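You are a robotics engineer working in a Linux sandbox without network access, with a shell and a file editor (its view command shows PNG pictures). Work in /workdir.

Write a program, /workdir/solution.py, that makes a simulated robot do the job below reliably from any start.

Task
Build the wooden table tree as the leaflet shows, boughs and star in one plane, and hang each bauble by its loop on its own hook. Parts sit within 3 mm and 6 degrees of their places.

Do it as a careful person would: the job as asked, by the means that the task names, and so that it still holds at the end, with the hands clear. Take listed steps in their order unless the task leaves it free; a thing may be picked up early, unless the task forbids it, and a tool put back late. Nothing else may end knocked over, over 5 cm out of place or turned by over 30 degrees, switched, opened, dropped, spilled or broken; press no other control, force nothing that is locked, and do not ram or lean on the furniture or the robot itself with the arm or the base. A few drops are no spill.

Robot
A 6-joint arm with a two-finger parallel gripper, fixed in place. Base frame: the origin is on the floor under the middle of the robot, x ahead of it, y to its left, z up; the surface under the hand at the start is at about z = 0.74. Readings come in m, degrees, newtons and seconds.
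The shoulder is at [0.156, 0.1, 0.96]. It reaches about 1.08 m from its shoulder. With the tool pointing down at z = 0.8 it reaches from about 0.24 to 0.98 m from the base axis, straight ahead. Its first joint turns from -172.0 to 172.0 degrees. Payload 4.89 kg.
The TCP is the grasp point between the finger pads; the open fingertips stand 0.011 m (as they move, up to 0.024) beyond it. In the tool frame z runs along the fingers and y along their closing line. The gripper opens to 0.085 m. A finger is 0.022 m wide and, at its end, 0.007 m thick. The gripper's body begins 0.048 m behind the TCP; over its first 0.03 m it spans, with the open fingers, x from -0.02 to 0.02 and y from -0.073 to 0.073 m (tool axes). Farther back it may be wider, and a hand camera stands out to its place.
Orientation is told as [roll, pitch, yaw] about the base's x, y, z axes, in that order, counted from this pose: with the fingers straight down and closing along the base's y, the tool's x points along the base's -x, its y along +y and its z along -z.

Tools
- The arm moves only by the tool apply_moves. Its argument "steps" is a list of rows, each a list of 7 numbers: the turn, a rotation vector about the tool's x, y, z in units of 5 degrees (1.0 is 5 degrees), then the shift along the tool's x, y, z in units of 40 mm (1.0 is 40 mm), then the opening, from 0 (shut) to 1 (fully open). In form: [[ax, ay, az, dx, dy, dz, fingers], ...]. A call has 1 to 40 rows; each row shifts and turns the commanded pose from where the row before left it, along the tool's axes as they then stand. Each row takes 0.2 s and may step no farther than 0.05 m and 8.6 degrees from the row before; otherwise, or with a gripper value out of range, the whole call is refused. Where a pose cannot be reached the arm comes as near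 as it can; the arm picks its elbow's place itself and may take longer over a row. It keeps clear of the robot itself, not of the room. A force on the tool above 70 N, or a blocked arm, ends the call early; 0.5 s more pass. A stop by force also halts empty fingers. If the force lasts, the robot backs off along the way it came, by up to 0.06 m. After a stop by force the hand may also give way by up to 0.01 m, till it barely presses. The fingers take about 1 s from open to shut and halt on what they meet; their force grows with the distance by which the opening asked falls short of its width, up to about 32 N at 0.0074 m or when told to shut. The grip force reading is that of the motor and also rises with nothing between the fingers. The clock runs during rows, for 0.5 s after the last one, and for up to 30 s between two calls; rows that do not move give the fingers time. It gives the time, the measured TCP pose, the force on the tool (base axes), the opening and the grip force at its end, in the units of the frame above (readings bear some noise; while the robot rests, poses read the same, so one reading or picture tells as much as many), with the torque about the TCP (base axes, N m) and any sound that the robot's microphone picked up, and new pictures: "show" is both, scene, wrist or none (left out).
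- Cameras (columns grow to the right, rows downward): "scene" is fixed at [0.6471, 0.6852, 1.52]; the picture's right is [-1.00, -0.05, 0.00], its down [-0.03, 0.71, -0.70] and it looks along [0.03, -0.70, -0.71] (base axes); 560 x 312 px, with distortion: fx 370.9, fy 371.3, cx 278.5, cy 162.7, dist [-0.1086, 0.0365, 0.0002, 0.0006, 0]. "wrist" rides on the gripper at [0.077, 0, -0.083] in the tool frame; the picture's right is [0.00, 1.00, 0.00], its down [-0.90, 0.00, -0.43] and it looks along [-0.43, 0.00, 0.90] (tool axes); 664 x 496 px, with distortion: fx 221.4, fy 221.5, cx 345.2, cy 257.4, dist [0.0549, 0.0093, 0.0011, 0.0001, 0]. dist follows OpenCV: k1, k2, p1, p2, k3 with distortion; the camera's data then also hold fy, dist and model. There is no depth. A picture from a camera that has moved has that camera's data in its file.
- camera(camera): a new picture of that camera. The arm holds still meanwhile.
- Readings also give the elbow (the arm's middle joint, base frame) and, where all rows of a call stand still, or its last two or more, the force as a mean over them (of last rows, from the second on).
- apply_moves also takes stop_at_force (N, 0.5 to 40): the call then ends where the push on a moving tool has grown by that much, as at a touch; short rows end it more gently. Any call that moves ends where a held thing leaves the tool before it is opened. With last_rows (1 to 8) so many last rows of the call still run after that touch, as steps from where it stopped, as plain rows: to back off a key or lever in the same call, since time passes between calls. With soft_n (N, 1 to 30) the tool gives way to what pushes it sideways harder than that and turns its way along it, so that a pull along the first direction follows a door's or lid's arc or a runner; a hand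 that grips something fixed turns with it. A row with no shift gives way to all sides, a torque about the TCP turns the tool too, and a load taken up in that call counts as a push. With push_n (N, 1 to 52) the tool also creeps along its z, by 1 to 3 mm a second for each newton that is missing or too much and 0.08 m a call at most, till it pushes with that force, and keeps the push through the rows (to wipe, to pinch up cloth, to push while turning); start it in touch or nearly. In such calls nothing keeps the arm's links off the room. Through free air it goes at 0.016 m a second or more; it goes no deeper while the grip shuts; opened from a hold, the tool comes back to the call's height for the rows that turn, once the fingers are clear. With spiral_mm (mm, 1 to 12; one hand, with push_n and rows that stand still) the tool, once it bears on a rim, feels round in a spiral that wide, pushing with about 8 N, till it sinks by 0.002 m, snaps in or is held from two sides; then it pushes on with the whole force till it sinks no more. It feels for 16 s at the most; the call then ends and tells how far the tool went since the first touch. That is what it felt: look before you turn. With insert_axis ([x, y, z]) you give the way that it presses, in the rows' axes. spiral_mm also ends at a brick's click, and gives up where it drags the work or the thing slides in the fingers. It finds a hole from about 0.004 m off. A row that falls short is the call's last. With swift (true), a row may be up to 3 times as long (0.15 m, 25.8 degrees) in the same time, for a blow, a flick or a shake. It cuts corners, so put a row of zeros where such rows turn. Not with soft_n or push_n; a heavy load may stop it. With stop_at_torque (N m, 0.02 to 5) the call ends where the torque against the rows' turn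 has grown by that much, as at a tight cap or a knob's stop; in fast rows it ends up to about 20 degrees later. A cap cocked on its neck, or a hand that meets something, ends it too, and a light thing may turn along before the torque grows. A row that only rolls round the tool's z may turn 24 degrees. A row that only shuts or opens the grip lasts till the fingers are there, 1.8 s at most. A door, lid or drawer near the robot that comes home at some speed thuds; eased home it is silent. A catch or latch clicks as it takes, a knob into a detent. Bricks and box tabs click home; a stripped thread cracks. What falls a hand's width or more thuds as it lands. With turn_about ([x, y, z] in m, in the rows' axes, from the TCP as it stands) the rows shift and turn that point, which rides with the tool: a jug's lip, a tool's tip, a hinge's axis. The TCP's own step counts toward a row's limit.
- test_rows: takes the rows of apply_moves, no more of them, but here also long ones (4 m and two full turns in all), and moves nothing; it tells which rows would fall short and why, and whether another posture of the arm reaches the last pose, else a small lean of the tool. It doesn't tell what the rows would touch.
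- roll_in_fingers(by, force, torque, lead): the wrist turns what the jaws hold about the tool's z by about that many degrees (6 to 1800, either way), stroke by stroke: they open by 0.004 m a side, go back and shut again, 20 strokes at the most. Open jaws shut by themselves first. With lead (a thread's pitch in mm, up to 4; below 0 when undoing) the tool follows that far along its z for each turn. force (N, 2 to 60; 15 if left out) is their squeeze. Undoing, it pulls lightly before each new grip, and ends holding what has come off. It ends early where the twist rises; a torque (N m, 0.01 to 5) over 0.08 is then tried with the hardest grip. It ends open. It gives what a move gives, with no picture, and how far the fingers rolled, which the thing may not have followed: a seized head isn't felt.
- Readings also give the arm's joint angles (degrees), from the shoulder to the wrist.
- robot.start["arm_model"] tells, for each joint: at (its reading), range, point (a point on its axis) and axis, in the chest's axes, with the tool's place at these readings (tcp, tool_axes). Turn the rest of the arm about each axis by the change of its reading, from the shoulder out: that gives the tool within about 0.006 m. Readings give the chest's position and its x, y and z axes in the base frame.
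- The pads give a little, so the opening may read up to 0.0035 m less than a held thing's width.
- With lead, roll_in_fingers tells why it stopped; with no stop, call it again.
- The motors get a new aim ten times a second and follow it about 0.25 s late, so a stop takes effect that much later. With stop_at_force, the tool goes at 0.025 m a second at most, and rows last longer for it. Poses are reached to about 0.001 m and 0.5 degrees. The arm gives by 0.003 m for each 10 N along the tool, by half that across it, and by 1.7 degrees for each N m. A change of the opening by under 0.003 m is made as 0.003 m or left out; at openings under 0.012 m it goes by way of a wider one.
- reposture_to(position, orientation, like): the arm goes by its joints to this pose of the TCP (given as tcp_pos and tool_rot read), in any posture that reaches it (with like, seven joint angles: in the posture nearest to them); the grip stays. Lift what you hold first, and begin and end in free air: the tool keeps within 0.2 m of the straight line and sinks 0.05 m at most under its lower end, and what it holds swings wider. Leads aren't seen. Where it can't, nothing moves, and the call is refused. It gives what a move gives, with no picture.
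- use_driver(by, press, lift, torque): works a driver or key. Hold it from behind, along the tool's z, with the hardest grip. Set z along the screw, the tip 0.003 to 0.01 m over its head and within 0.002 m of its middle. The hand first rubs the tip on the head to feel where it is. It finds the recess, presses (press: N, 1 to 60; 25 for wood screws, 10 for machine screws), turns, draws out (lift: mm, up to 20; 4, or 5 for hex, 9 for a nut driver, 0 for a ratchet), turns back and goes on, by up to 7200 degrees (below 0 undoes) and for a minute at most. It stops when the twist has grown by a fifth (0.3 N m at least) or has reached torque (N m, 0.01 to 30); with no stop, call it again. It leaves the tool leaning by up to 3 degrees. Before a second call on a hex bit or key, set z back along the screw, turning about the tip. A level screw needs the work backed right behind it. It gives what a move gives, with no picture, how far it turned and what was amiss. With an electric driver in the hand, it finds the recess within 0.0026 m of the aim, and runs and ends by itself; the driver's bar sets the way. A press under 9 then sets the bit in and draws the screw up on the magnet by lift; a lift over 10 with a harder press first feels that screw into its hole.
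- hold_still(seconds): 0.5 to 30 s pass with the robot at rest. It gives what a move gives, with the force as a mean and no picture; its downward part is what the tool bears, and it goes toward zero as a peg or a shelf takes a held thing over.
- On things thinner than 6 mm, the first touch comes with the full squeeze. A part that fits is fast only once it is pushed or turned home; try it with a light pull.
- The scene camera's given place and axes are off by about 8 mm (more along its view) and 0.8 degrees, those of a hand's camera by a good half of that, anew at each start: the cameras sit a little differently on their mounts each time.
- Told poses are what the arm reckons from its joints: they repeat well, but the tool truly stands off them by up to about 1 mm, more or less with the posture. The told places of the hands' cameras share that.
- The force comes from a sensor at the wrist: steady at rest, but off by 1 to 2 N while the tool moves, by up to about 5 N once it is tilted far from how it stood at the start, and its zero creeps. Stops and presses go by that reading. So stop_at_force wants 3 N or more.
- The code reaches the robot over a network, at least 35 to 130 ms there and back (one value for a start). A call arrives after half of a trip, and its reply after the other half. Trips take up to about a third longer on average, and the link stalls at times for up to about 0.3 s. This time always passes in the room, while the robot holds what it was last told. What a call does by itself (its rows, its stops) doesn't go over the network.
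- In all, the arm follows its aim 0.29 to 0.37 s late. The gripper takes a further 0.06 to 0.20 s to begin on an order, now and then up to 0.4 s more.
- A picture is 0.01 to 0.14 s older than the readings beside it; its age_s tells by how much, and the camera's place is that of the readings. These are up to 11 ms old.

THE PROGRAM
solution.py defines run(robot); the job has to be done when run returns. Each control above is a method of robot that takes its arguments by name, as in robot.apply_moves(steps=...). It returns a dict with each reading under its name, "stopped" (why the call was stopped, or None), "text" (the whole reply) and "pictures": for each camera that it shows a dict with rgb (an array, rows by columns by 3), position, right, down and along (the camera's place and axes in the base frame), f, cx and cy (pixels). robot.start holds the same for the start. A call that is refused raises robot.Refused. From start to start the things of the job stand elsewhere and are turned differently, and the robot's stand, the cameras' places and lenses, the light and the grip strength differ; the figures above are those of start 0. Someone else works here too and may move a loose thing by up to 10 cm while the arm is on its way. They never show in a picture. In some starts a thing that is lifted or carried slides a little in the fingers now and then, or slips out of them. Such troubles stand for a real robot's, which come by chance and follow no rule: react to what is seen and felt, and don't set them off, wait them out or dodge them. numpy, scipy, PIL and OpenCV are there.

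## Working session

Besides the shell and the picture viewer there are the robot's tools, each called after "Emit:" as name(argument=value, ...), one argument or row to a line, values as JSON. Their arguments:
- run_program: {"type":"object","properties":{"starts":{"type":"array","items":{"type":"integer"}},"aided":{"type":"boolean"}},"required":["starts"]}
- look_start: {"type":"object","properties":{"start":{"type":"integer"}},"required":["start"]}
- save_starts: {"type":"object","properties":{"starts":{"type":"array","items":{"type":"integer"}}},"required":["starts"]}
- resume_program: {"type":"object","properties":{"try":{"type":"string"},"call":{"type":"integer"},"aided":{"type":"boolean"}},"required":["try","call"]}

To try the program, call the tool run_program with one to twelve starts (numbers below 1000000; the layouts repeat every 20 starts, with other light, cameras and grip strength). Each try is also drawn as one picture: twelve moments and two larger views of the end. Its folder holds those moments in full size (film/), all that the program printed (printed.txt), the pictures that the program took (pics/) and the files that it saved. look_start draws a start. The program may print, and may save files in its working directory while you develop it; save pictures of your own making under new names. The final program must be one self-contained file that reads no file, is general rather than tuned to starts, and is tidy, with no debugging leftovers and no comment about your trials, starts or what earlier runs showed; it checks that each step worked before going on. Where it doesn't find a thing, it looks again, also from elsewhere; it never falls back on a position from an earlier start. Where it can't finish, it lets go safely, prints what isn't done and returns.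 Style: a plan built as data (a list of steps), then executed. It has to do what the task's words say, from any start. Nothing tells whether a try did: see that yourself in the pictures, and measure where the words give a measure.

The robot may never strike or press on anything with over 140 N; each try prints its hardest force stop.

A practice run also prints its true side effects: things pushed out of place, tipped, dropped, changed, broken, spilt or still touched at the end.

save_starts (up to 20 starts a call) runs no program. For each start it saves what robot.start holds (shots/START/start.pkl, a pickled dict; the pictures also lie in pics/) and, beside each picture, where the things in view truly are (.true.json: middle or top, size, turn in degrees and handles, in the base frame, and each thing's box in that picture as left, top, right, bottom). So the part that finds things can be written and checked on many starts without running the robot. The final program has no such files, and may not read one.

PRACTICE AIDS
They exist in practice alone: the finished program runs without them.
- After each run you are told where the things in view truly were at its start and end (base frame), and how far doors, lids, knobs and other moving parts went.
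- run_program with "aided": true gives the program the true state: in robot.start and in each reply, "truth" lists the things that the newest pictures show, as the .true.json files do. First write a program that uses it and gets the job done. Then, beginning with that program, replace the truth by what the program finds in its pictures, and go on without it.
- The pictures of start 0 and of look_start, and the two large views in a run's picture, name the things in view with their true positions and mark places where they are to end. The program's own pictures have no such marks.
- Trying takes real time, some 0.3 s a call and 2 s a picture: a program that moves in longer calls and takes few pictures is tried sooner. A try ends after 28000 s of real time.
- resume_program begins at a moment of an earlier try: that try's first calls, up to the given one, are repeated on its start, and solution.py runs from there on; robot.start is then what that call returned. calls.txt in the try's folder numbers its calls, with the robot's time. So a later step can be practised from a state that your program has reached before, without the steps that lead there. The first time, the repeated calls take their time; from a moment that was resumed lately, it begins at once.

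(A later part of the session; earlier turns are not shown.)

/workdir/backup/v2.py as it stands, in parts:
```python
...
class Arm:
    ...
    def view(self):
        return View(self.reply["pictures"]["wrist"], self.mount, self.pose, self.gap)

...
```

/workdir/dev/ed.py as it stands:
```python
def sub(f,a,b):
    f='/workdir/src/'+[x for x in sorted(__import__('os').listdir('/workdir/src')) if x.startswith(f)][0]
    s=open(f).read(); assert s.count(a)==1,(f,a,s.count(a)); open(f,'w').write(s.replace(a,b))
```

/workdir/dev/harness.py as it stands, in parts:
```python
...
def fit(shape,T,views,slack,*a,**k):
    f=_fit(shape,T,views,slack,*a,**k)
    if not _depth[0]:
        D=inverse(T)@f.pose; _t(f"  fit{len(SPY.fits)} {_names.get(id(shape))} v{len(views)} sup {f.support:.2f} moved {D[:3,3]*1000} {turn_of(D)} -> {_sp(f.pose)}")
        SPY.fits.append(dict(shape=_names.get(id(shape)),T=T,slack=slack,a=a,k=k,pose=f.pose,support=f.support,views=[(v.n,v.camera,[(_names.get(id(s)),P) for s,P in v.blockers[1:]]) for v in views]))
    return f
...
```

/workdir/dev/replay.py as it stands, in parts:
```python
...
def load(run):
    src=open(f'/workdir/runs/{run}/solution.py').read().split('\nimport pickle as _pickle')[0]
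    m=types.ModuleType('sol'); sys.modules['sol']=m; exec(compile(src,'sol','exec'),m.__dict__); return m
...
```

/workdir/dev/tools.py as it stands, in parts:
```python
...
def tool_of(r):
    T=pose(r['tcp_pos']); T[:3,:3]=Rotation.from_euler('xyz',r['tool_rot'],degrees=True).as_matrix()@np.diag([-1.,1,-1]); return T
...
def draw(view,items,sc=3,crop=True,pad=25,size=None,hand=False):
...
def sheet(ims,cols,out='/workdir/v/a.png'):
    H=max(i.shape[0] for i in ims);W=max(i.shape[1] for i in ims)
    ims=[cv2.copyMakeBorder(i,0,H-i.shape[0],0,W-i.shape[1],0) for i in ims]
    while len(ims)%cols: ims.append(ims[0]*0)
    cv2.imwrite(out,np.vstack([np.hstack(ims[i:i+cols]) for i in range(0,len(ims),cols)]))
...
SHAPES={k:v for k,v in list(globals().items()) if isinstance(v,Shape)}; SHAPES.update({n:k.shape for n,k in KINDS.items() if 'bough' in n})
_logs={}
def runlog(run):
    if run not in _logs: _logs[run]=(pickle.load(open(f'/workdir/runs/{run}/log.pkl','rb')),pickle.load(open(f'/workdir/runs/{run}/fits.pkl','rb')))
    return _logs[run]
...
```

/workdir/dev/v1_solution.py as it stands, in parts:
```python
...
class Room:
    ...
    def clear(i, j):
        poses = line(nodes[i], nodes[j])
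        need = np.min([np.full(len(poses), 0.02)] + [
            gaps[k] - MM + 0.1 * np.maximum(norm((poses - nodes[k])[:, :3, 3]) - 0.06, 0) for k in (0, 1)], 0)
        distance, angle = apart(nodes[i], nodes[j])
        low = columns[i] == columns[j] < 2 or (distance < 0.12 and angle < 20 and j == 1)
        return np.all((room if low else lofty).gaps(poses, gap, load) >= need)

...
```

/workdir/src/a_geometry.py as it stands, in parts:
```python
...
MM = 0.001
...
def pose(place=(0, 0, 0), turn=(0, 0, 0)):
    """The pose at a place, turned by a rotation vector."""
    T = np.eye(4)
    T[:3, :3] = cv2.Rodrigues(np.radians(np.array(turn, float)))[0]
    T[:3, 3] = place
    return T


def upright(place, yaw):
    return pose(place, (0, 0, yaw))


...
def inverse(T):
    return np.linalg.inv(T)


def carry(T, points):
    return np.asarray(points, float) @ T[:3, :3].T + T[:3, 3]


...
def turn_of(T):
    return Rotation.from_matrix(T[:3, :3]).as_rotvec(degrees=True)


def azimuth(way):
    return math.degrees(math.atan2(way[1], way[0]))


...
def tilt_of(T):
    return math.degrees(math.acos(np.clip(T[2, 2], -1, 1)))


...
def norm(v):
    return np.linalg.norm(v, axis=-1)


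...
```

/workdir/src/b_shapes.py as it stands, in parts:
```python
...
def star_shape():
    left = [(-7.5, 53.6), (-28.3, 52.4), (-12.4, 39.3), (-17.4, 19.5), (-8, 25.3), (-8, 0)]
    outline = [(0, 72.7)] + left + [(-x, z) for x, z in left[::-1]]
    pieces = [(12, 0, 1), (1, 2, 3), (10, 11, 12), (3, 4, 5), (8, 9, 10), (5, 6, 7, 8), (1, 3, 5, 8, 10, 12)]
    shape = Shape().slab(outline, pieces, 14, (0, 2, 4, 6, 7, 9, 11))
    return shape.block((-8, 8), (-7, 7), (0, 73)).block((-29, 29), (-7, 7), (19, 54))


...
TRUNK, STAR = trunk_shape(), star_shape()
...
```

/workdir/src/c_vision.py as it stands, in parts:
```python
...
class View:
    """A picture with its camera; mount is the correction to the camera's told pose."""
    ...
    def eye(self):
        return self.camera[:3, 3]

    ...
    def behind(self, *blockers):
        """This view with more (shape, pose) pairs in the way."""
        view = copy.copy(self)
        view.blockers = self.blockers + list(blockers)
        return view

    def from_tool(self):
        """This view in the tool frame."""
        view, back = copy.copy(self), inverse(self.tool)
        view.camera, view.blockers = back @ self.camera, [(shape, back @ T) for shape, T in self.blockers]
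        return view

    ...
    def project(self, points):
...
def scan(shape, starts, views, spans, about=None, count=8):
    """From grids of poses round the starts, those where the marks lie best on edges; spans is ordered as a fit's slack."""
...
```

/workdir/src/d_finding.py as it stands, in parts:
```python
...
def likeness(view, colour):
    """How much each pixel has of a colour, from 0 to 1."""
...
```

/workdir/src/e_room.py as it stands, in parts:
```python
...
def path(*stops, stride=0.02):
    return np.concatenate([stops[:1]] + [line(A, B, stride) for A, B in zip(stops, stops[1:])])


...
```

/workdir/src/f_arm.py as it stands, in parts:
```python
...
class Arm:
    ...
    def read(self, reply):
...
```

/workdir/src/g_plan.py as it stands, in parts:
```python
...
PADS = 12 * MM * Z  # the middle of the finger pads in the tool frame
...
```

```bash
cd /workdir; grep bough /tmp/slides.txt | cut -c1-170 | awk '{k=$1 $3; if (c[k]++<1) print}' | head -50; cat > dev/t60.py <<'E'
exec(open('/workdir/dev/tools.py').read())
# star in-hand cases with truth
C=[]
for run in sorted(os.path.basename(p) for p in glob.glob('/workdir/runs/0*_start*') if os.path.basename(p)[:3] in('019','022','023','024','027','028','034')):
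    try: L,F=runlog(run)
    except Exception: continue
    seen=set(); k=0
    for i,f in enumerate(F):
        if f['shape']!='STAR' or not f['views']: continue
        n,cam,bl=f['views'][-1]
        if norm(cam[:3,3])>.2 or n in seen: continue
        seen.add(n); tr=[t for t in L[n]['truth'] if 'star' in t['name']]
        if not tr: continue
        k+=1
        if k>3 and not any(s in run for s in('t120','t97')): continue
        V=[(dict(L[m]['pictures']['wrist']),tool_of(L[m]),L[m]['finger_gap'],cam,bl) for m,cam,bl in f['views']]
        C.append(dict(run=run,i=i,n=n,k=k,tool=tool_of(L[n]),truth=tr[0],held=f['T'],old=f['pose'],sup=f['support'],V=V))
    _logs.clear()
pickle.dump(C,open('/tmp/star.pkl','wb')); print(len(C))
E
rm /tmp/wood.pkl; python3 dev/t60.py
```

```text
019_start23 37 long fir bough d tool [-1.9 -1.2 -1. ] d world [ 1.4 -0.8  1.8] tilt 0 lean 31 was lean 32
019_start23 54 medium fir bough d tool [-0.2  0.1  3. ] d world [ 1.6  0.6 -2.5] tilt 4 lean 30 was lean 30
019_start25 81 short fir bough d tool [ 2.1 -1.6  2. ] d world [ 0.6 -1.6 -2.8] tilt 2 lean 30 was lean 30
019_start26 35 long fir bough d tool [ 1.6  1.5 -1.5] d world [-1.4 -2.2  0.5] tilt 0 lean 30 was lean 30
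019_start26 70 short fir bough d tool [ 1.6  1.4 -1.2] d world [-1.3 -2.   0.3] tilt 0 lean 30 was lean 30
019_start27 37 long fir bough d tool [2.1 1.2 2. ] d world [-1.4 -0.4 -2.8] tilt 3 lean 29 was lean 30
019_start27 71 short fir bough d tool [ 4.5 -0.6  6.6] d world [ 0.4 -0.8 -8. ] tilt 5 lean 30 was lean 30
019_start28 37 long fir bough d tool [-2.3  0.6  0.7] d world [1.3 2.  0.6] tilt 1 lean 30 was lean 30
019_start28 55 medium fir bough d tool [-2.4 -0.1  1.6] d world [ 2.3  1.8 -0.2] tilt 0 lean 30 was lean 30
019_start33 56 long fir bough d tool [2.2 0.3 5.3] d world [ 0.5  0.5 -5.7] tilt 0 lean 30 was lean 30
019_start34 60 medium fir bough d tool [1.1 0.3 3. ] d world [-0.1  0.6 -3.1] tilt 2 lean 30 was lean 30
019_start35 41 long fir bough d tool [ 1.6  2.4 -0.6] d world [-2.9 -0.1 -0.2] tilt 0 lean 30 was lean 30
019_start35 59 medium fir bough d tool [ 1.7  2.2 -1.3] d world [-2.9 -0.6  0.3] tilt 0 lean 30 was lean 30
019_start35 76 short fir bough d tool [-0.6 -2.3 -1. ] d world [ 1.9 -1.3  1.2] tilt 0 lean 31 was lean 32
022_start24 39 long fir bough d tool [-1.1  1.7  1.3] d world [-0.9  2.2 -0.6] tilt 1 lean 30 was lean 30
022_start35 37 long fir bough d tool [ 1.7  1.2 -1.1] d world [-2.1 -1.1  0.1] tilt 1 lean 30 was lean 30
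022_start35 71 short fir bough d tool [-0.8 -2.4 -1.1] d world [ 2.1 -1.2  1.4] tilt 0 lean 30 was lean 31
022_start47 55 medium fir bough d tool [2.  0.1 2.9] d world [-0.1  0.  -3.5] tilt 4 lean 35 was lean 35
022_start47 72 short fir bough d tool [ 2.2 -0.1  4. ] d world [ 0.2  0.  -4.6] tilt 3 lean 30 was lean 30
023_start43 39 long fir bough d tool [-1.3 -2.4  0.3] d world [ 1.9 -1.9  0.5] tilt 0 lean 35 was lean 36
023_start57 74 short fir bough d tool [4.  0.2 9. ] d world [ 0.4 -1.  -9.8] tilt 2 lean 30 was lean 30
024_start57 40 long fir bough d tool [ 0.6 -0.3  2.5] d world [-0.1 -0.7 -2.5] tilt 2 lean 30 was lean 30
024_start57 59 medium fir bough d tool [ 0.6 -0.7  2.6] d world [-0.6 -1.1 -2.5] tilt 3 lean 35 was lean 35
024_start59 46 long fir bough d tool [ 2.2  1.4 -0.5] d world [-2.6  0.4 -0.7] tilt 0 lean 30 was lean 30
024_start75 42 long fir bough d tool [ 2.5 -0.3  2.4] d world [-0.3 -1.  -3.3] tilt 4 lean 30 was lean 30
024_start75 78 short fir bough d tool [ 4.  -2.2  8.4] d world [ 2.2 -0.6 -9.3] tilt 5 lean 30 was lean 32
027_start83 37 long fir bough d tool [ 1.8 -1.1 -2.7] d world [-2.7 -1.8  1.2] tilt 1 lean 35 was lean 36
027_start85 38 long fir bough d tool [ 1.4 -0.4  2.5] d world [-0.3 -0.3 -2.9] tilt 3 lean 30 was lean 30
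028_start103 38 long fir bough d tool [-1.2 -2.2 -1.9] d world [ 0.4 -2.1  2.2] tilt 0 lean 35 was lean 36
028_start94 85 short fir bough d tool [0.5 0.6 2.4] d world [ 0.2 -1.1 -2.2] tilt 1 lean 34 was lean 30
028_start95 63 medium fir bough d tool [ 2.6 -1.2  0.5] d world [-0.1 -2.2 -2. ] tilt 2 lean 35 was lean 35
028_start95 84 short fir bough d tool [-1.2 -1.2 -2.1] d world [ 1.  -0.6  2.4] tilt 0 lean 30 was lean 32
028_start96 41 long fir bough d tool [0.2 0.9 2.3] d world [-0.1  1.4 -2.1] tilt 2 lean 30 was lean 30
028_start97 37 long fir bough d tool [1.8 1.4 2.9] d world [ 1.3  0.4 -3.4] tilt 4 lean 30 was lean 30
028_start97 80 short fir bough d tool [5.1 0.6 7.7] d world [ 0.5  0.7 -9.2] tilt 7 lean 30 was lean 30
028_start98 58 medium fir bough d tool [1.7 0.3 2.2] d world [-0.3  0.1 -2.7] tilt 4 lean 35 was lean 35
028_start98 78 short fir bough d tool [5.6 0.3 9.1] d world [ -0.4   0.1 -10.7] tilt 1 lean 30 was lean 30
034_start123 38 long fir bough d tool [ 2.  -1.1  3.1] d world [ 0.5 -1.  -3.6] tilt 4 lean 36 was lean 36
034_start123 57 medium fir bough d tool [ 1.9 -0.5  2.9] d world [ 0.2 -0.5 -3.5] tilt 4 lean 35 was lean 35
034_start125 52 long fir bough d tool [0.9 1.7 3.7] d world [ 2.   0.6 -3.6] tilt 4 lean 31 was lean 30
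034_start128 43 long fir bough d tool [1.3 0.9 2.9] d world [-0.4  0.9 -3.1] tilt 4 lean 30 was lean 30
034_start129 66 medium fir bough d tool [0.9 1.2 2.1] d world [ 0.   1.3 -2.3] tilt 1 lean 35 was lean 35
034_start129 76 short fir bough d tool [ 1.7 -0.   2.3] d world [-0.3 -0.1 -2.8] tilt 2 lean 30 was lean 30
218
```

```bash
cd /workdir; cat > dev/t61.py <<'E'
exec(open('/workdir/dev/tools.py').read())
import time
C=pickle.load(open('/tmp/star.pkl','rb')); part=int(sys.argv[1]); rng=np.random.default_rng(part); out=[]
SL=(np.arange(-4, 4.1, 4 / 3), 0, np.arange(-20, 4.1), 0, np.arange(-24, 24.1, 1.2), 0)
def tint(view,T,like):
    mask=np.zeros(like.shape,np.uint8)
    for c in STARC: cv2.fillConvexPoly(mask,cv2.convexHull(np.round(view.project(carry(T,c))*16).astype(np.int32)),1,8,4)
    return mask.sum(),like[mask>0].sum()
left = [(-7.5, 53.6), (-28.3, 52.4), (-12.4, 39.3), (-17.4, 19.5), (-8, 25.3), (-8, 0)]
outline = [(0, 72.7)] + left + [(-x, z) for x, z in left[::-1]]
STARC=[np.array([(outline[i][0],y,outline[i][1]) for i in p for y in(-7,7)])*MM for p in [(12, 0, 1), (1, 2, 3), (10, 11, 12), (3, 4, 5), (8, 9, 10), (5, 6, 7, 8), (1, 3, 5, 8, 10, 12)]]
for c in [c for c in C if c['k']<=2 or 't120' in c['run'] or 't97' in c['run']][part::2]:
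    V=[]
    for pic,tool,gap,cam,bl in c['V']:
        v=View(pic,None,tool,gap); v.camera=cam; V.append(v.behind(*[(SHAPES[s],P) for s,P in bl if s]))
    likes=[likeness(v,'gold') for v in V]
    about=pose(PADS, azimuth(c['tool'][2, [2, 0]]) * Y); real=c['truth']['tilt']>3
    for mode in (['real'] if real else ['none','slid','slid']):
        held=c['held']
        if mode=='slid':
            mid=about.copy(); mid[:3,3]=carry(held,.036*Z); d=rng.uniform(2,16)
            held=mid@inverse(pose((0,0,-d*MM),rng.choice([-1,1])*min(d*rng.uniform(0,1.8),22)*Y))@inverse(mid)@held
        fs=[fit(STAR,held,V,(0.5, 2, 0.4, 2, 0.5, 2))]+[fit(STAR,T,V,(1.5, 2, 3, 2, 3, 2), (4, 3, 2, 2), about) for T in scan(STAR,[held],V,SL,about,16)]
        cs=[]
        for f in fs:
            W=c['tool']@f.pose; s=inverse(about)@f.pose@inverse(held)@about
            cs.append(dict(sup=f.support,err=(carry(W,.0364*Z)-c['truth']['centre'])*1000,dt=tilt_of(W)-c['truth']['tilt'],x=s[0,3]*1000,z=s[2,3]*1000,turn=norm(turn_of(s)),tint=np.sum([tint(v,f.pose,l) for v,l in zip(V,likes)],0)/len(V)))
        out.append(dict(run=c['run'],n=c['n'],mode=mode,cands=cs))
pickle.dump(out,open(f'/tmp/sc{part}.pkl','wb'))
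E
time (python3 dev/t61.py 0 & python3 dev/t61.py 1; wait)
cat > dev/t62.py <<'E'
import pickle,numpy as np,collections
np.set_printoptions(precision=2,suppress=True,linewidth=180)
D=pickle.load(open('/tmp/sc0.pkl','rb'))+pickle.load(open('/tmp/sc1.pkl','rb'))
bad=lambda c:np.linalg.norm(c['err'])>3.6 or abs(c['dt'])>3.5
print(collections.Counter(d['mode'] for d in D),'none good',collections.Counter(d['mode'] for d in D if all(map(bad,d['cands']))))
g=[c for d in D for c in d['cands'] if not bad(c)]; print('share',np.percentile([c['tint'][1]/c['tint'][0] for c in g],(1,5,25,50,75)),'area',np.median([c['tint'][0] for c in g]))
for w,th in ((0,.5),(1,.5),(2,.5),(4,.5),(1,.3),(2,.3),(4,.3),(8,.3),(2,.15),(4,.15)):
  for swing in (22,40,100):
    n=collections.Counter()
    for d in D:
        cs=d['cands']; a0=cs[0]['tint'][0]
        m=[c['sup']+w*(c['tint'][1]-th*c['tint'][0])/a0-(c['x']/10)**2-(c['turn']/swing)**2+(.05 if i==0 else 0) for i,c in enumerate(cs)]
        k=0 if cs[0]['sup']>=.9 else int(np.argmax(m))
        if bad(cs[k]) and not all(map(bad,cs)): n[d['mode']]+=1
    print(w,th,swing,dict(n))
E
python3 dev/t62.py
```

```text
Counter({'slid': 266, 'none': 133, 'real': 17}) none good Counter({'slid': 7, 'real': 2, 'none': 1})
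share [0.52 0.74 0.83 0.86 0.88] area 3999.0
0 0.5 22 {'real': 12, 'slid': 107}
0 0.5 40 {'real': 9, 'slid': 59}
0 0.5 100 {'real': 6, 'slid': 33}
1 0.5 22 {'real': 10, 'slid': 90}
1 0.5 40 {'real': 6, 'slid': 49}
1 0.5 100 {'real': 6, 'slid': 23}
2 0.5 22 {'real': 10, 'slid': 85}
2 0.5 40 {'real': 6, 'slid': 40}
2 0.5 100 {'real': 6, 'slid': 21}
4 0.5 22 {'real': 6, 'slid': 74}
4 0.5 40 {'real': 6, 'slid': 30}
4 0.5 100 {'real': 7, 'slid': 13}
1 0.3 22 {'real': 11, 'slid': 93}
1 0.3 40 {'real': 6, 'slid': 49}
1 0.3 100 {'real': 6, 'slid': 21}
2 0.3 22 {'real': 10, 'slid': 87}
2 0.3 40 {'real': 6, 'slid': 43}
2 0.3 100 {'real': 6, 'slid': 20}
4 0.3 22 {'real': 8, 'slid': 77}
4 0.3 40 {'real': 6, 'slid': 31}
4 0.3 100 {'real': 6, 'slid': 15}
8 0.3 22 {'real': 6, 'slid': 65}
8 0.3 40 {'real': 6, 'slid': 21}
8 0.3 100 {'real': 6, 'slid': 9}
2 0.15 22 {'real': 11, 'slid': 90}
2 0.15 40 {'real': 6, 'slid': 45}
2 0.15 100 {'real': 6, 'slid': 21}
4 0.15 22 {'real': 9, 'slid': 83}
4 0.15 40 {'real': 6, 'slid': 36}
4 0.15 100 {'real': 6, 'slid': 17}
real	3m27.600s
user	5m13.467s
sys	0m4.801s
```

```bash
cd /workdir; cat > dev/t62.py <<'E'
import pickle,numpy as np,collections
np.set_printoptions(precision=2,suppress=True,linewidth=180)
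D=pickle.load(open('/tmp/sc0.pkl','rb'))+pickle.load(open('/tmp/sc1.pkl','rb'))
bad=lambda c:np.linalg.norm(c['err'])>3.6 or abs(c['dt'])>3.5
def ev(w,th,swing,xs,skip,hy=.05,show=False):
    n=collections.Counter()
    for d in D:
        cs=d['cands']; a0=4000
        m=[c['sup']+w*(c['tint'][1]-th*c['tint'][0])/a0-(c['x']/xs)**2-(c['turn']/swing)**2+(hy if i==0 else 0) for i,c in enumerate(cs)]
        k=0 if cs[0]['sup']>=skip else int(np.argmax(m))
        if bad(cs[k]):
            n[d['mode']+('!' if all(map(bad,cs)) else '')]+=1
            if show:
                f=lambda i:f"[{i} sup {cs[i]['sup']:.2f} t {cs[i]['tint'][1]:.0f}/{cs[i]['tint'][0]:.0f} err {cs[i]['err'].round(0)} dt {cs[i]['dt']:.0f} x {cs[i]['x']:.0f} z {cs[i]['z']:.0f} turn {cs[i]['turn']:.0f}]"
                good=[i for i in np.argsort(m)[::-1] if not bad(cs[i])]
                print(d['run'],d['n'],d['mode'],f(k),f(good[0]) if good else '-')
    return dict(n)
if __name__=='__main__':
  for w,th in ((0,0),(2,.4),(4,.4),(8,.4),(16,.4)):
    for swing,xs in ((100,10),(100,20),(1000,20),(60,20)):
        print(w,th,swing,xs,ev(w,th,swing,xs,.9),ev(w,th,swing,xs,2))
  ev(6,.4,100,20,2,show=True)
E
python3 dev/t62.py
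```

```text
0 0 100 10 {'real': 6, 'slid': 33, 'slid!': 7, 'real!': 2, 'none!': 1} {'real': 6, 'slid': 33, 'slid!': 7, 'real!': 2, 'none!': 1}
0 0 100 20 {'real': 7, 'slid': 22, 'slid!': 7, 'real!': 2, 'none!': 1} {'real': 7, 'slid': 22, 'slid!': 7, 'real!': 2, 'none!': 1}
0 0 1000 20 {'real': 7, 'slid': 20, 'slid!': 7, 'real!': 2, 'none!': 1} {'real': 7, 'slid': 20, 'slid!': 7, 'real!': 2, 'none!': 1}
0 0 60 20 {'real': 6, 'slid': 35, 'slid!': 7, 'real!': 2, 'none!': 1} {'real': 6, 'slid': 35, 'slid!': 7, 'real!': 2, 'none!': 1}
2 0.4 100 10 {'real': 6, 'slid': 19, 'slid!': 7, 'real!': 2, 'none!': 1} {'real': 6, 'slid': 19, 'slid!': 7, 'real!': 2, 'none!': 1}
2 0.4 100 20 {'real': 5, 'slid': 6, 'slid!': 7, 'real!': 2, 'none!': 1} {'real': 5, 'slid': 6, 'slid!': 7, 'real!': 2, 'none!': 1}
2 0.4 1000 20 {'real': 6, 'slid': 4, 'slid!': 7, 'real!': 2, 'none!': 1} {'real': 6, 'slid': 4, 'slid!': 7, 'real!': 2, 'none!': 1}
2 0.4 60 20 {'real': 6, 'slid': 13, 'slid!': 7, 'real!': 2, 'none!': 1} {'real': 6, 'slid': 13, 'slid!': 7, 'real!': 2, 'none!': 1}
4 0.4 100 10 {'real': 6, 'slid': 13, 'slid!': 7, 'real!': 2, 'none!': 1} {'real': 6, 'slid': 13, 'slid!': 7, 'real!': 2, 'none!': 1}
4 0.4 100 20 {'real': 4, 'slid': 5, 'slid!': 7, 'real!': 2, 'none!': 1} {'real': 4, 'slid': 5, 'slid!': 7, 'real!': 2, 'none!': 1}
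4 0.4 1000 20 {'real': 7, 'slid': 5, 'slid!': 7, 'real!': 2, 'none!': 1} {'real': 7, 'slid': 5, 'slid!': 7, 'real!': 2, 'none!': 1}
4 0.4 60 20 {'real': 5, 'slid': 9, 'slid!': 7, 'real!': 2, 'none!': 1} {'real': 5, 'slid': 9, 'slid!': 7, 'real!': 2, 'none!': 1}
8 0.4 100 10 {'real': 7, 'slid': 6, 'slid!': 7, 'real!': 2, 'none!': 1} {'real': 7, 'slid': 6, 'slid!': 7, 'real!': 2, 'none!': 1}
8 0.4 100 20 {'real': 6, 'slid': 5, 'slid!': 7, 'real!': 2, 'none!': 1} {'real': 6, 'slid': 5, 'slid!': 7, 'real!': 2, 'none!': 1}
8 0.4 1000 20 {'real': 6, 'slid': 5, 'slid!': 7, 'real!': 2, 'none!': 1} {'real': 6, 'slid': 5, 'slid!': 7, 'real!': 2, 'none!': 1}
8 0.4 60 20 {'real': 3, 'slid': 7, 'slid!': 7, 'real!': 2, 'none!': 1} {'real': 3, 'slid': 7, 'slid!': 7, 'real!': 2, 'none!': 1}
16 0.4 100 10 {'real': 6, 'slid': 7, 'slid!': 7, 'real!': 2, 'none!': 1} {'real': 6, 'slid': 7, 'slid!': 7, 'real!': 2, 'none!': 1}
16 0.4 100 20 {'real': 6, 'slid': 6, 'slid!': 7, 'real!': 2, 'none!': 1} {'real': 6, 'slid': 6, 'slid!': 7, 'real!': 2, 'none!': 1}
16 0.4 1000 20 {'real': 6, 'slid': 6, 'slid!': 7, 'real!': 2, 'none!': 1} {'real': 6, 'slid': 6, 'slid!': 7, 'real!': 2, 'none!': 1}
16 0.4 60 20 {'real': 6, 'slid': 8, 'slid!': 7, 'real!': 2, 'none!': 1} {'real': 6, 'slid': 8, 'slid!': 7, 'real!': 2, 'none!': 1}
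019_start23 89 real [7 sup 0.76 t 3468/3904 err [ 1. -0.  1.] dt -4 x 0 z -2 turn 3] [3 sup 0.74 t 3441/3846 err [-0. -1.  0.] dt -1 x -1 z -2 turn 6]
023_start57 92 slid [2 sup 0.74 t 1873/3346 err [ 1. -6. -6.] dt 1 x 2 z -12 turn 14] [1 sup 0.66 t 2075/3970 err [ 0. -0.  1.] dt -1 x -3 z -5 turn 12]
023_start57 92 slid [3 sup 0.74 t 1901/3430 err [ 1. -5. -5.] dt 1 x 2 z -14 turn 7] [1 sup 0.66 t 2075/3970 err [ 0. -0.  1.] dt -1 x -2 z -9 turn 5]
024_start57 99 slid [2 sup 0.86 t 1658/3444 err [ 1. -7.  1.] dt 7 x 6 z -4 turn 10] [1 sup 0.68 t 1909/3973 err [-0.  1.  1.] dt -0 x -1 z -5 turn 3]
024_start59 103 slid [4 sup 0.80 t 3602/4004 err [0. 2. 3.] dt 0 x -0 z -11 turn 15] -
024_start59 103 slid [2 sup 0.81 t 3602/4008 err [0. 2. 3.] dt 0 x -1 z -9 turn 5] -
027_start81 99 slid [3 sup 0.74 t 2861/3732 err [-3.  3.  0.] dt 3 x -5 z -6 turn 1] -
027_start81 99 slid [6 sup 0.74 t 2860/3730 err [-3.  3.  0.] dt 3 x -4 z -4 turn 3] -
028_start92 101 slid [12 sup 0.62 t 2808/4257 err [ 1. -6. -0.] dt 5 x 3 z -11 turn 8] [1 sup 0.71 t 2867/4602 err [-0.  0.  2.] dt 1 x -3 z -8 turn 16]
028_start97 101 real [10 sup 0.59 t 2183/2896 err [  1.  -6. -14.] dt 15 x 1 z -20 turn 26] [1 sup 0.69 t 2520/3985 err [ 1. -0. -1.] dt -1 x -2 z -7 turn 10]
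028_start97 108 real [2 sup 0.72 t 2476/3671 err [ 1. -3. -4.] dt -3 x -1 z 4 turn 7] -
028_start97 114 real [8 sup 0.62 t 2222/2823 err [  1.  -8. -14.] dt 11 x -4 z -11 turn 22] [1 sup 0.71 t 2640/4008 err [ 1. -1. -1.] dt -2 x -7 z 3 turn 9]
028_start97 120 real [9 sup 0.64 t 2782/3965 err [ -0.   2. -10.] dt -5 x -4 z -6 turn 6] [3 sup 0.68 t 2775/4023 err [ 1. -1. -1.] dt -1 x -7 z 3 turn 10]
034_start122 97 slid [6 sup 0.72 t 3107/3810 err [-1.  4.  1.] dt 5 x -0 z -16 turn 17] [2 sup 0.68 t 3105/3704 err [0. 1. 0.] dt -1 x 3 z -18 turn 22]
034_start130 99 slid [7 sup 0.74 t 3688/4358 err [-2. -3.  3.] dt 9 x -3 z -2 turn 4] -
023_start51 95 slid [3 sup 0.62 t 3592/4583 err [-0. -5. -2.] dt 17 x 0 z -14 turn 2] [1 sup 0.71 t 3625/4744 err [ 0. -1. -0.] dt 1 x -3 z -12 turn 16]
024_start59 108 none [0 sup 0.78 t 3550/3992 err [1. 3. 3.] dt -0 x -0 z -0 turn 0] -
024_start59 108 slid [6 sup 0.78 t 3549/3982 err [1. 3. 3.] dt -0 x 2 z -16 turn 21] -
024_start59 108 slid [2 sup 0.78 t 3549/3986 err [1. 3. 3.] dt -0 x 1 z -13 turn 10] -
028_start97 104 real [5 sup 0.76 t 2437/3638 err [ 1. -4. -4.] dt -1 x 0 z 4 turn 13] -
028_start97 111 real [8 sup 0.67 t 2127/2811 err [  2.  -9. -13.] dt 16 x -4 z -10 turn 27] [1 sup 0.72 t 2568/4030 err [ 1. -0. -1.] dt -2 x -6 z 3 turn 9]
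028_start97 117 real [0 sup 0.68 t 2550/3918 err [ 2. -4. -4.] dt -11 x 0 z 0 turn 0] [1 sup 0.64 t 2615/3989 err [ 1. -1. -1.] dt -2 x -6 z 3 turn 10]
```

```bash
cd /workdir; cat > /tmp/v.py <<'E'
exec(open('/workdir/dev/tools.py').read())
C=pickle.load(open('/tmp/star.pkl','rb')); ims=[];ls=[]
for run,n in (('023_start57',92),('024_start57',99),('028_start97',101),('028_start97',111),('028_start92',101),('023_start51',95),('034_start130',99),('034_start120',99)):
    c=next(c for c in C if c['run']==run and c['n']==n); pic,tool,gap,cam,bl=c['V'][-1]; v=View(pic,None,tool,gap)
    im=v.image.astype(np.uint8)[215:400,305:385,::-1][::-1,::-1]; l=np.dstack([likeness(v,'gold')*255]*3).astype(np.uint8)[215:400,305:385][::-1,::-1]
    ims.append(cv2.resize(np.ascontiguousarray(im),None,fx=2.4,fy=2.4)); ls.append(cv2.resize(np.ascontiguousarray(l),None,fx=2.4,fy=2.4))
sheet(ims+ls,8)
E
python3 /tmp/v.py
```

```text
(no output)
```

View /workdir/v/a.png

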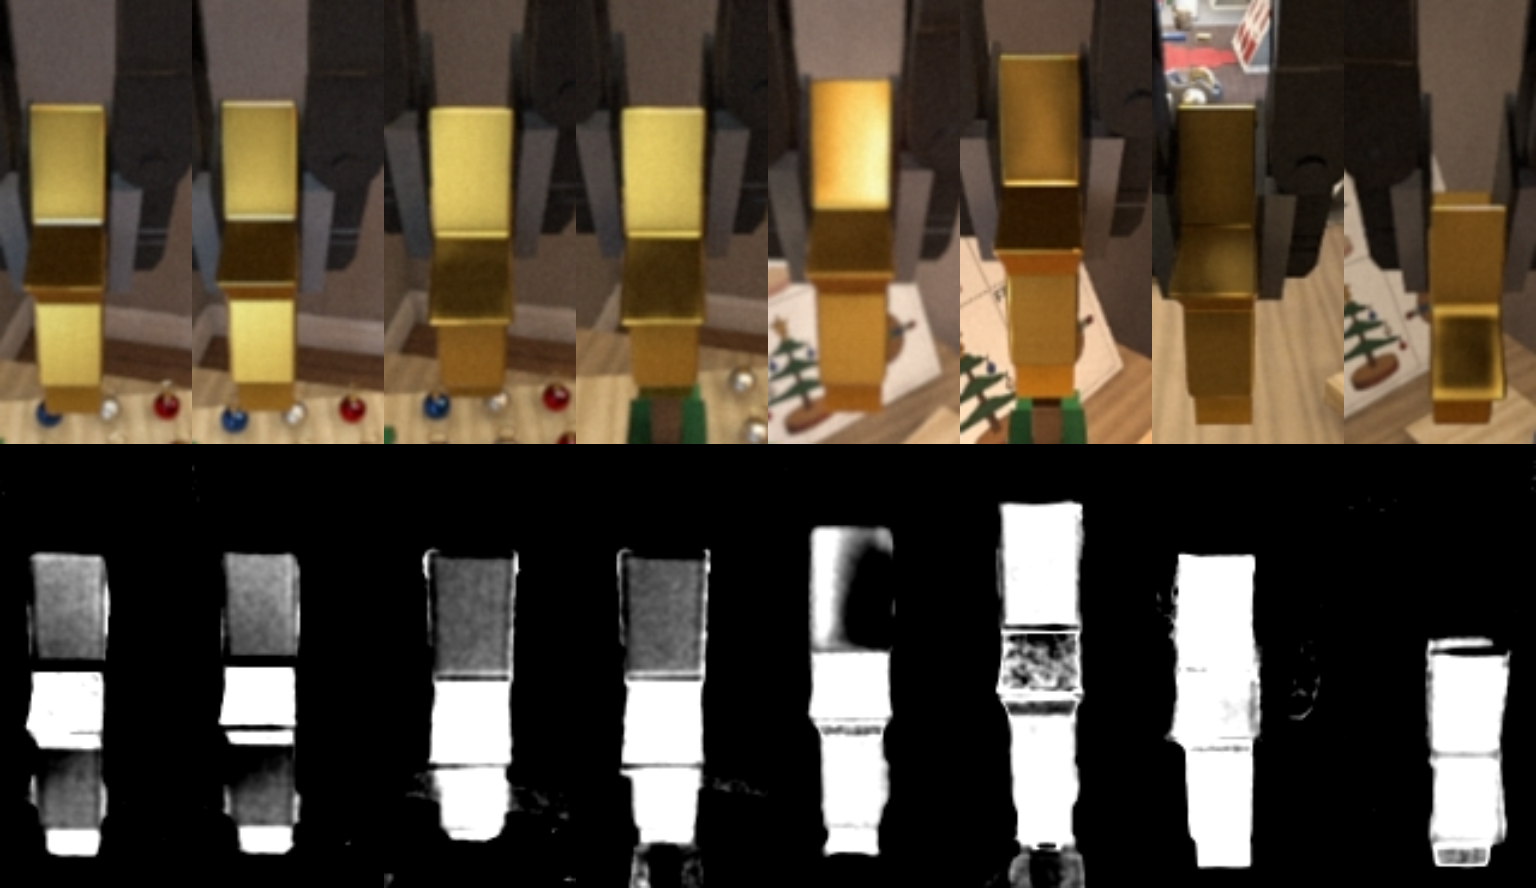

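```bash
cd /workdir; cp /tmp/sc0.pkl /tmp/sc0a.pkl; cp /tmp/sc1.pkl /tmp/sc1a.pkl; python3 - <<'E'
exec(open('dev/ed.py').read())
sub('b_','(0, 2, 4, 6, 7, 9, 11))','(0, 1, 2, 4, 6, 7, 9, 11, 12))')
E
sed -i "s/likes=\[likeness(v,'gold') for v in V\]/likes=[np.minimum(3*likeness(v,'gold'),1) for v in V]/" dev/t61.py
time (python3 dev/t61.py 0 & python3 dev/t61.py 1; wait); python3 dev/t62.py
```

```text
0 0 100 10 {'real': 6, 'slid': 23, 'none': 1, 'slid!': 6, 'real!': 2, 'none!': 1} {'real': 6, 'slid': 23, 'none': 1, 'slid!': 6, 'real!': 2, 'none!': 1}
0 0 100 20 {'real': 7, 'slid': 6, 'none': 1, 'slid!': 6, 'real!': 2, 'none!': 1} {'real': 7, 'slid': 6, 'none': 1, 'slid!': 6, 'real!': 2, 'none!': 1}
0 0 1000 20 {'real': 7, 'slid': 9, 'none': 1, 'slid!': 6, 'real!': 2, 'none!': 1} {'real': 7, 'slid': 9, 'none': 1, 'slid!': 6, 'real!': 2, 'none!': 1}
0 0 60 20 {'real': 6, 'slid': 18, 'none': 1, 'slid!': 6, 'real!': 2, 'none!': 1} {'real': 6, 'slid': 18, 'none': 1, 'slid!': 6, 'real!': 2, 'none!': 1}
2 0.4 100 10 {'real': 7, 'slid': 11, 'none': 1, 'slid!': 6, 'real!': 2, 'none!': 1} {'real': 7, 'slid': 11, 'none': 1, 'slid!': 6, 'real!': 2, 'none!': 1}
2 0.4 100 20 {'real': 7, 'none': 1, 'slid!': 6, 'real!': 2, 'slid': 2, 'none!': 1} {'real': 7, 'none': 1, 'slid!': 6, 'real!': 2, 'slid': 2, 'none!': 1}
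2 0.4 1000 20 {'real': 7, 'none': 1, 'slid!': 6, 'real!': 2, 'slid': 3, 'none!': 1} {'real': 7, 'none': 1, 'slid!': 6, 'real!': 2, 'slid': 3, 'none!': 1}
2 0.4 60 20 {'real': 7, 'none': 1, 'slid!': 6, 'slid': 3, 'real!': 2, 'none!': 1} {'real': 7, 'none': 1, 'slid!': 6, 'slid': 3, 'real!': 2, 'none!': 1}
4 0.4 100 10 {'real': 7, 'slid': 9, 'none': 1, 'slid!': 6, 'real!': 2, 'none!': 1} {'real': 7, 'slid': 9, 'none': 1, 'slid!': 6, 'real!': 2, 'none!': 1}
4 0.4 100 20 {'real': 7, 'none': 1, 'slid!': 6, 'real!': 2, 'slid': 2, 'none!': 1} {'real': 7, 'none': 1, 'slid!': 6, 'real!': 2, 'slid': 2, 'none!': 1}
4 0.4 1000 20 {'real': 7, 'none': 2, 'slid!': 6, 'real!': 2, 'none!': 1, 'slid': 3} {'real': 7, 'none': 2, 'slid!': 6, 'real!': 2, 'none!': 1, 'slid': 3}
4 0.4 60 20 {'real': 8, 'none': 1, 'slid!': 6, 'real!': 2, 'slid': 2, 'none!': 1} {'real': 8, 'none': 1, 'slid!': 6, 'real!': 2, 'slid': 2, 'none!': 1}
8 0.4 100 10 {'real': 8, 'none': 4, 'slid!': 6, 'real!': 2, 'slid': 4, 'none!': 1} {'real': 8, 'none': 4, 'slid!': 6, 'real!': 2, 'slid': 4, 'none!': 1}
8 0.4 100 20 {'real': 8, 'none': 4, 'slid!': 6, 'real!': 2, 'none!': 1, 'slid': 3} {'real': 8, 'none': 4, 'slid!': 6, 'real!': 2, 'none!': 1, 'slid': 3}
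8 0.4 1000 20 {'real': 8, 'none': 5, 'slid!': 6, 'real!': 2, 'slid': 5, 'none!': 1} {'real': 8, 'none': 5, 'slid!': 6, 'real!': 2, 'slid': 5, 'none!': 1}
8 0.4 60 20 {'real': 8, 'none': 3, 'slid!': 6, 'real!': 2, 'slid': 3, 'none!': 1} {'real': 8, 'none': 3, 'slid!': 6, 'real!': 2, 'slid': 3, 'none!': 1}
16 0.4 100 10 {'real': 8, 'none': 7, 'slid!': 6, 'real!': 2, 'slid': 7, 'none!': 1} {'real': 8, 'none': 7, 'slid!': 6, 'real!': 2, 'slid': 7, 'none!': 1}
16 0.4 100 20 {'real': 8, 'none': 8, 'slid!': 6, 'real!': 2, 'slid': 10, 'none!': 1} {'real': 8, 'none': 8, 'slid!': 6, 'real!': 2, 'slid': 10, 'none!': 1}
16 0.4 1000 20 {'real': 8, 'none': 9, 'slid!': 6, 'real!': 2, 'slid': 11, 'none!': 1} {'real': 8, 'none': 9, 'slid!': 6, 'real!': 2, 'slid': 11, 'none!': 1}
16 0.4 60 20 {'real': 8, 'none': 6, 'slid!': 6, 'real!': 2, 'slid': 11, 'none!': 1} {'real': 8, 'none': 6, 'slid!': 6, 'real!': 2, 'slid': 11, 'none!': 1}
019_start23 89 real [6 sup 0.76 t 3582/3927 err [ 0. -0.  1.] dt -4 x -0 z -1 turn 3] [5 sup 0.71 t 3550/3842 err [-0. -1.  0.] dt -1 x -1 z -2 turn 6]
024_start59 103 none [0 sup 0.73 t 3758/3863 err [2. 3. 2.] dt 0 x -0 z 0 turn 1] [13 sup 0.67 t 3806/4100 err [-0.  2.  3.] dt 3 x -2 z 1 turn 3]
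024_start59 103 slid [2 sup 0.81 t 3798/4004 err [0. 2. 3.] dt 0 x -0 z -11 turn 15] -
024_start59 103 slid [2 sup 0.82 t 3802/4008 err [0. 2. 3.] dt 0 x -1 z -9 turn 5] -
024_start78 97 slid [6 sup 0.72 t 3269/3902 err [-0.  0. -1.] dt 9 x 0 z -9 turn 3] -
028_start97 108 real [1 sup 0.75 t 3475/3714 err [ 1. -3. -4.] dt -3 x -1 z 5 turn 7] -
028_start97 114 real [1 sup 0.75 t 3573/3748 err [ 1. -3. -4.] dt -3 x -4 z 0 turn 9] [7 sup 0.52 t 3699/4677 err [-0.  1. -1.] dt 3 x 0 z 2 turn 14]
028_start97 120 real [2 sup 0.56 t 4086/4511 err [ 0.  1. -4.] dt 9 x 2 z -2 turn 20] [8 sup 0.50 t 4006/4770 err [0. 1. 0.] dt 2 x -1 z 3 turn 13]
034_start120 110 real [14 sup 0.61 t 3173/3327 err [-1.  2. -5.] dt -12 x -1 z -17 turn 2] [3 sup 0.91 t 2795/3035 err [-0. -1. -1.] dt -1 x -1 z -11 turn 13]
034_start120 116 real [16 sup 0.53 t 3697/4151 err [-1.  7. -4.] dt 12 x -5 z -16 turn 19] [2 sup 0.71 t 3189/3334 err [-1. -1. -1.] dt -1 x -0 z -10 turn 6]
034_start130 99 slid [1 sup 0.73 t 3974/4694 err [-3. -3.  4.] dt 2 x -3 z -2 turn 6] -
022_start40 94 none [4 sup 0.74 t 4658/4981 err [-1. -1. -1.] dt 4 x 1 z -2 turn 6] [0 sup 0.73 t 4613/4990 err [-1. -1.  1.] dt -1 x 1 z -0 turn 0]
024_start59 108 none [0 sup 0.75 t 3783/3996 err [1. 3. 3.] dt -0 x -0 z -0 turn 0] -
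024_start59 108 slid [1 sup 0.75 t 3781/3982 err [1. 3. 3.] dt -0 x 2 z -16 turn 21] -
024_start59 108 slid [2 sup 0.75 t 3782/3992 err [1. 3. 3.] dt -1 x 1 z -13 turn 10] -
028_start97 104 real [7 sup 0.70 t 3407/3611 err [ 1. -5. -4.] dt -2 x 2 z 4 turn 12] -
028_start97 111 real [1 sup 0.72 t 3523/3752 err [ 2. -3. -4.] dt -2 x -3 z 1 turn 8] [6 sup 0.52 t 3638/4764 err [1. 2. 0.] dt 3 x -0 z 3 turn 14]
028_start97 117 real [1 sup 0.74 t 3563/3750 err [ 2. -3. -3.] dt -2 x -4 z 1 turn 9] [7 sup 0.55 t 3784/4716 err [0. 1. 1.] dt 3 x -0 z 3 turn 14]
034_start120 113 real [13 sup 0.64 t 3363/3575 err [-1.  3. -3.] dt -6 x -2 z -14 turn 4] [1 sup 0.69 t 2985/3114 err [-1. -2. -1.] dt -1 x 0 z -11 turn 9]
034_start120 119 none [3 sup 0.65 t 3928/4211 err [-2.  0. -1.] dt 20 x 4 z -12 turn 22] [1 sup 0.73 t 3616/3755 err [-1. -2. -1.] dt -1 x 3 z -8 turn 1]
034_start120 119 slid [6 sup 0.71 t 3748/4006 err [-1. -2. -1.] dt 9 x 4 z -20 turn 22] [1 sup 0.73 t 3616/3758 err [-1. -2. -1.] dt -1 x 4 z -18 turn 9]
034_start120 119 slid [7 sup 0.60 t 3934/4258 err [-1.  1. -1.] dt 19 x -1 z -21 turn 21] [1 sup 0.73 t 3615/3751 err [-1. -2. -1.] dt -1 x 3 z -19 turn 1]
034_start126 100 slid [5 sup 0.64 t 3498/3962 err [ 1.  2. -1.] dt 23 x -1 z -10 turn 27] [1 sup 0.73 t 3222/3595 err [0. 0. 0.] dt 1 x -0 z -6 turn 3]
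real	3m25.977s
user	5m16.591s
sys	0m5.421s
```

```bash
cd /workdir; cat > /tmp/v.py <<'E'
exec(open('/workdir/dev/tools.py').read())
C=pickle.load(open('/tmp/star.pkl','rb')); ims=[]
for run,n in (('028_start97',101),('028_start97',111),('034_start120',102),('022_start40',94)):
    c=next(c for c in C if c['run']==run and c['n']==n); pic,tool,gap,cam,bl=c['V'][-1]; v=View(pic,None,tool,gap); v.camera=cam; v=v.from_tool() if 0 else v
    v.blockers=[(v.blockers[0][0],np.eye(4))]
    t=c['truth']; res=[]
    for sg in (1,-1):
        R=upright(t['centre'],t['yaw'])@pose(turn=sg*t['tilt']*Y)@pose(-.0364*Z); H=inverse(tool)@R
        f=fit(STAR,H,[v],(1.5,2,1.5,2,1.5,2),(4,3,2,2)); res.append((f.support,H,f))
    s,H,f=max(res,key=lambda r:r[0]); D=inverse(H)@f.pose; print(run,n,t['tilt'],s,(carry(D,.0364*Z)-.0364*Z)*1000,turn_of(D))
    ims+=[np.ascontiguousarray(draw(v,[(STAR,P)],sc=4,size=380)[::-1,::-1]) for P in (H,f.pose)]
sheet(ims,4)
E
python3 /tmp/v.py; grep -A70 '== seat star' runs/028_start97/trace.txt | grep -v '^  fit' | cut -c1-150 | head -60
```

```text
028_start97 101 11 0.7135522948841336 [-0.43 -0.78 -0.73] [ 0.37 -0.46  0.35]
028_start97 111 11 0.7891946635955132 [-0.17 -1.17 -0.85] [ 0.98 -1.29  0.5 ]
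034_start120 102 16 0.7938280417544337 [-0.29  0.11 -0.18] [ 0.2  -0.39 -0.56]
022_start40 94 1 0.7941353143647711 [-1.3   1.04  0.52] [-0.11  0.9  -0.03]
== seat star after #99
  way seat star cost 0.04 lean 25 grip [ 0.13  0.   56.72] att [0. 0. 0.] 0.0s
    #100 t=319.7 33r {'show': 'wrist'} [ 673.7    3.7 1098.2] F[-0.8, -0.7, 0.2] gap 0.0141   
    #101 t=321.6 5r {'show': 'wrist'} [ 584.9  -14.5 1098.5] F[-0.2, -0.4, 0.1] gap 0.0141   
  load SLID [  5.16  -0.27 -14.24] [ 0.54 -2.67  0.01]
  way seat star cost 0.04 lean 28 grip [-1.72  0.95 71.11] att [0. 0. 0.] 0.0s
    #102 t=324.1 3r  [ 629.    -6.9 1112.7] F[-0.8, -0.3, 0.4] gap 0.0141   
    #103 t=325.9 5r {'stop_at_force': 3.5} [ 628.7   -7.8 1091.1] F[-0.7, -0.4, 0.1] gap 0.0141   
    #104 t=327.2 3r {'show': 'wrist'} [ 628.6   -7.8 1091.2] F[-0.8, -0.2, 0.1] gap 0.0141   
  load  [-6.91  0.02 -0.9 ] [-0.1   4.3  -0.46]
    #105 t=328.9 2r  [ 628.4   -5.6 1087. ] F[-0.3, -0.6, -0.1] gap 0.0141   
    #106 t=331.6 10r {'stop_at_force': 5.0} [ 628.9   -5.8 1076.5] F[-0.1, -0.3, 2.5] gap 0.0141   
    #107 t=332.8 3r {'stop_at_force': 5.0} [ 628.9   -5.7 1076.5] F[-0.9, 0.2, 1.3] gap 0.0141 stopped in row 3: the force on the tool changed by as m
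    #108 t=334.1 3r {'show': 'wrist'} [ 628.9   -5.7 1076.5] F[-0.6, 0.1, 0.9] gap 0.0141   
  load SLID [-0.91 -0.51  4.23] [-0.57 -1.52  0.01]
    #109 t=337.1 9r  [ 629.5   -3.9 1076.2] F[-0.9, -0.2, 4.9] gap 0.0141   
    #110 t=338.2 4r {'stop_at_force': 5.0} [ 629.7   -3.8 1076.3] F[-0.5, 0.1, 1.9] gap 0.0141 stopped in row 3: the force on the tool changed by as m
    #111 t=339.6 3r {'show': 'wrist'} [ 629.6   -3.8 1076.3] F[-0.6, -0.2, 1.2] gap 0.0141   
  load  [-0.13  0.23  0.15] [ 0.23 -0.09 -0.7 ]
    #112 t=342.6 9r  [ 629.    -4.8 1076.1] F[-0.7, 0.4, 5.0] gap 0.0141   
    #113 t=343.9 4r {'stop_at_force': 7.5} [ 629.    -4.4 1076.2] F[-0.5, 0.2, 2.1] gap 0.0141 stopped in row 3: the force on the tool changed by as m
    #114 t=345.2 3r {'show': 'wrist'} [ 629.1   -4.4 1076.2] F[-0.6, -0.1, 1.3] gap 0.0141   
  load  [-0.08  0.31 -0.15] [ 0.16  0.08 -0.22]
    #115 t=348.4 9r  [ 628.1   -3.9 1076.3] F[-0.8, 0.1, 4.3] gap 0.0141   
    #116 t=349.9 4r {'stop_at_force': 10.0} [ 628.3   -4.1 1069.2] F[-0.6, 0.4, -0.1] gap 0.0141 stopped in row 4: the force on the tool changed by as
    #117 t=351.2 3r {'show': 'wrist'} [ 628.4   -4.2 1069.6] F[-0.7, 0.0, -0.3] gap 0.0141   
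  load  [-0.2  -0.76  0.07] [-0.3  -0.14 -0.01]
    #118 t=354.2 9r  [ 628.4   -3.3 1069.4] F[-0.5, 0.5, 3.7] gap 0.0141   
    #119 t=355.4 2r {'stop_at_force': 15.0} [ 629.1   -3.3 1068.2] F[-0.9, 0.8, 17.4] gap 0.0141   
    #120 t=356.7 3r {'show': 'wrist'} [ 628.8   -3.  1067.1] F[-1.0, 1.0, 14.8] gap 0.0141   
  load  [-0.04  0.27  0.19] [-0.16 -0.07  0.17]
    #121 t=359.8 9r  [ 629.6   -2.8 1064.1] F[-0.6, 0.0, 14.8] gap 0.0141   
== let_go star after #121
    #122 t=361.8 2r  [ 629.5   -2.5 1064. ] F[-0.6, -0.2, 0.3] gap 0.0346   
    #123 t=364.1 8r {'show': 'wrist'} [ 624.3   21.1 1112. ] F[-0.3, -0.3, 0.2] gap 0.0346   
    #124 t=367.6 14r {'show': 'wrist'} [ 616.9   -8.8 1184.6] F[-0.7, 0.0, -0.9] gap 0.0346   
    #125 t=370.0 8r {'show': 'wrist'} [ 619.3    1.6 1184.9] F[-0.6, -0.3, -0.2] gap 0.0346   
== seek star after #125
    #126 t=372.0 5r {'show': 'wrist'} [ 621.5    5.1 1177.2] F[-0.4, -0.3, 0.2] gap 0.0346   
    #127 t=374.6 9r {'show': 'wrist'} [ 617.6   -5.3 1177.9] F[-0.3, 0.1, -0.5] gap 0.0346   
    #128 t=377.1 9r {'show': 'wrist'} [ 621.3  -15.9 1177.9] F[-0.4, 0.1, -0.8] gap 0.0346   
  way hang red bauble 1 cost 0.20 lean 30 grip [-4.89 -0.   18.03] att [  0.   0. 180.] 1.2s
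== take red bauble 1 after #128
  way hang red bauble 1 cost 0.20 lean 30 grip [-4.89 -0.   18.03] att [  0.   0. 180.] 1.0s
    #129 t=386.0 24r {'show': 'wrist'} [ 585.9 -201.6  843.3] F[-0.9, -0.6, -0.1] gap 0.0422   
    #130 t=387.6 4r {'show': 'wrist'} [ 544.1 -215.8  843.9] F[-0.8, -0.4, 0.3] gap 0.0422   
    #131 t=391.4 15r {'stop_at_force': 3.5, 'show': 'wrist'} [ 544.4 -217.1  793.3] F[-0.7, -0.7, 0.3] gap 0.0422   
    #132 t=393.2 2r  [ 544.4 -217.1  793.3] F[-0.7, -0.4, 0.2] gap 0.0275   
    #133 t=395.1 6r  [ 544.  -217.2  843.5] F[-0.5, -0.3, -0.2] gap 0.0275   
== hang red bauble 1 after #133
```

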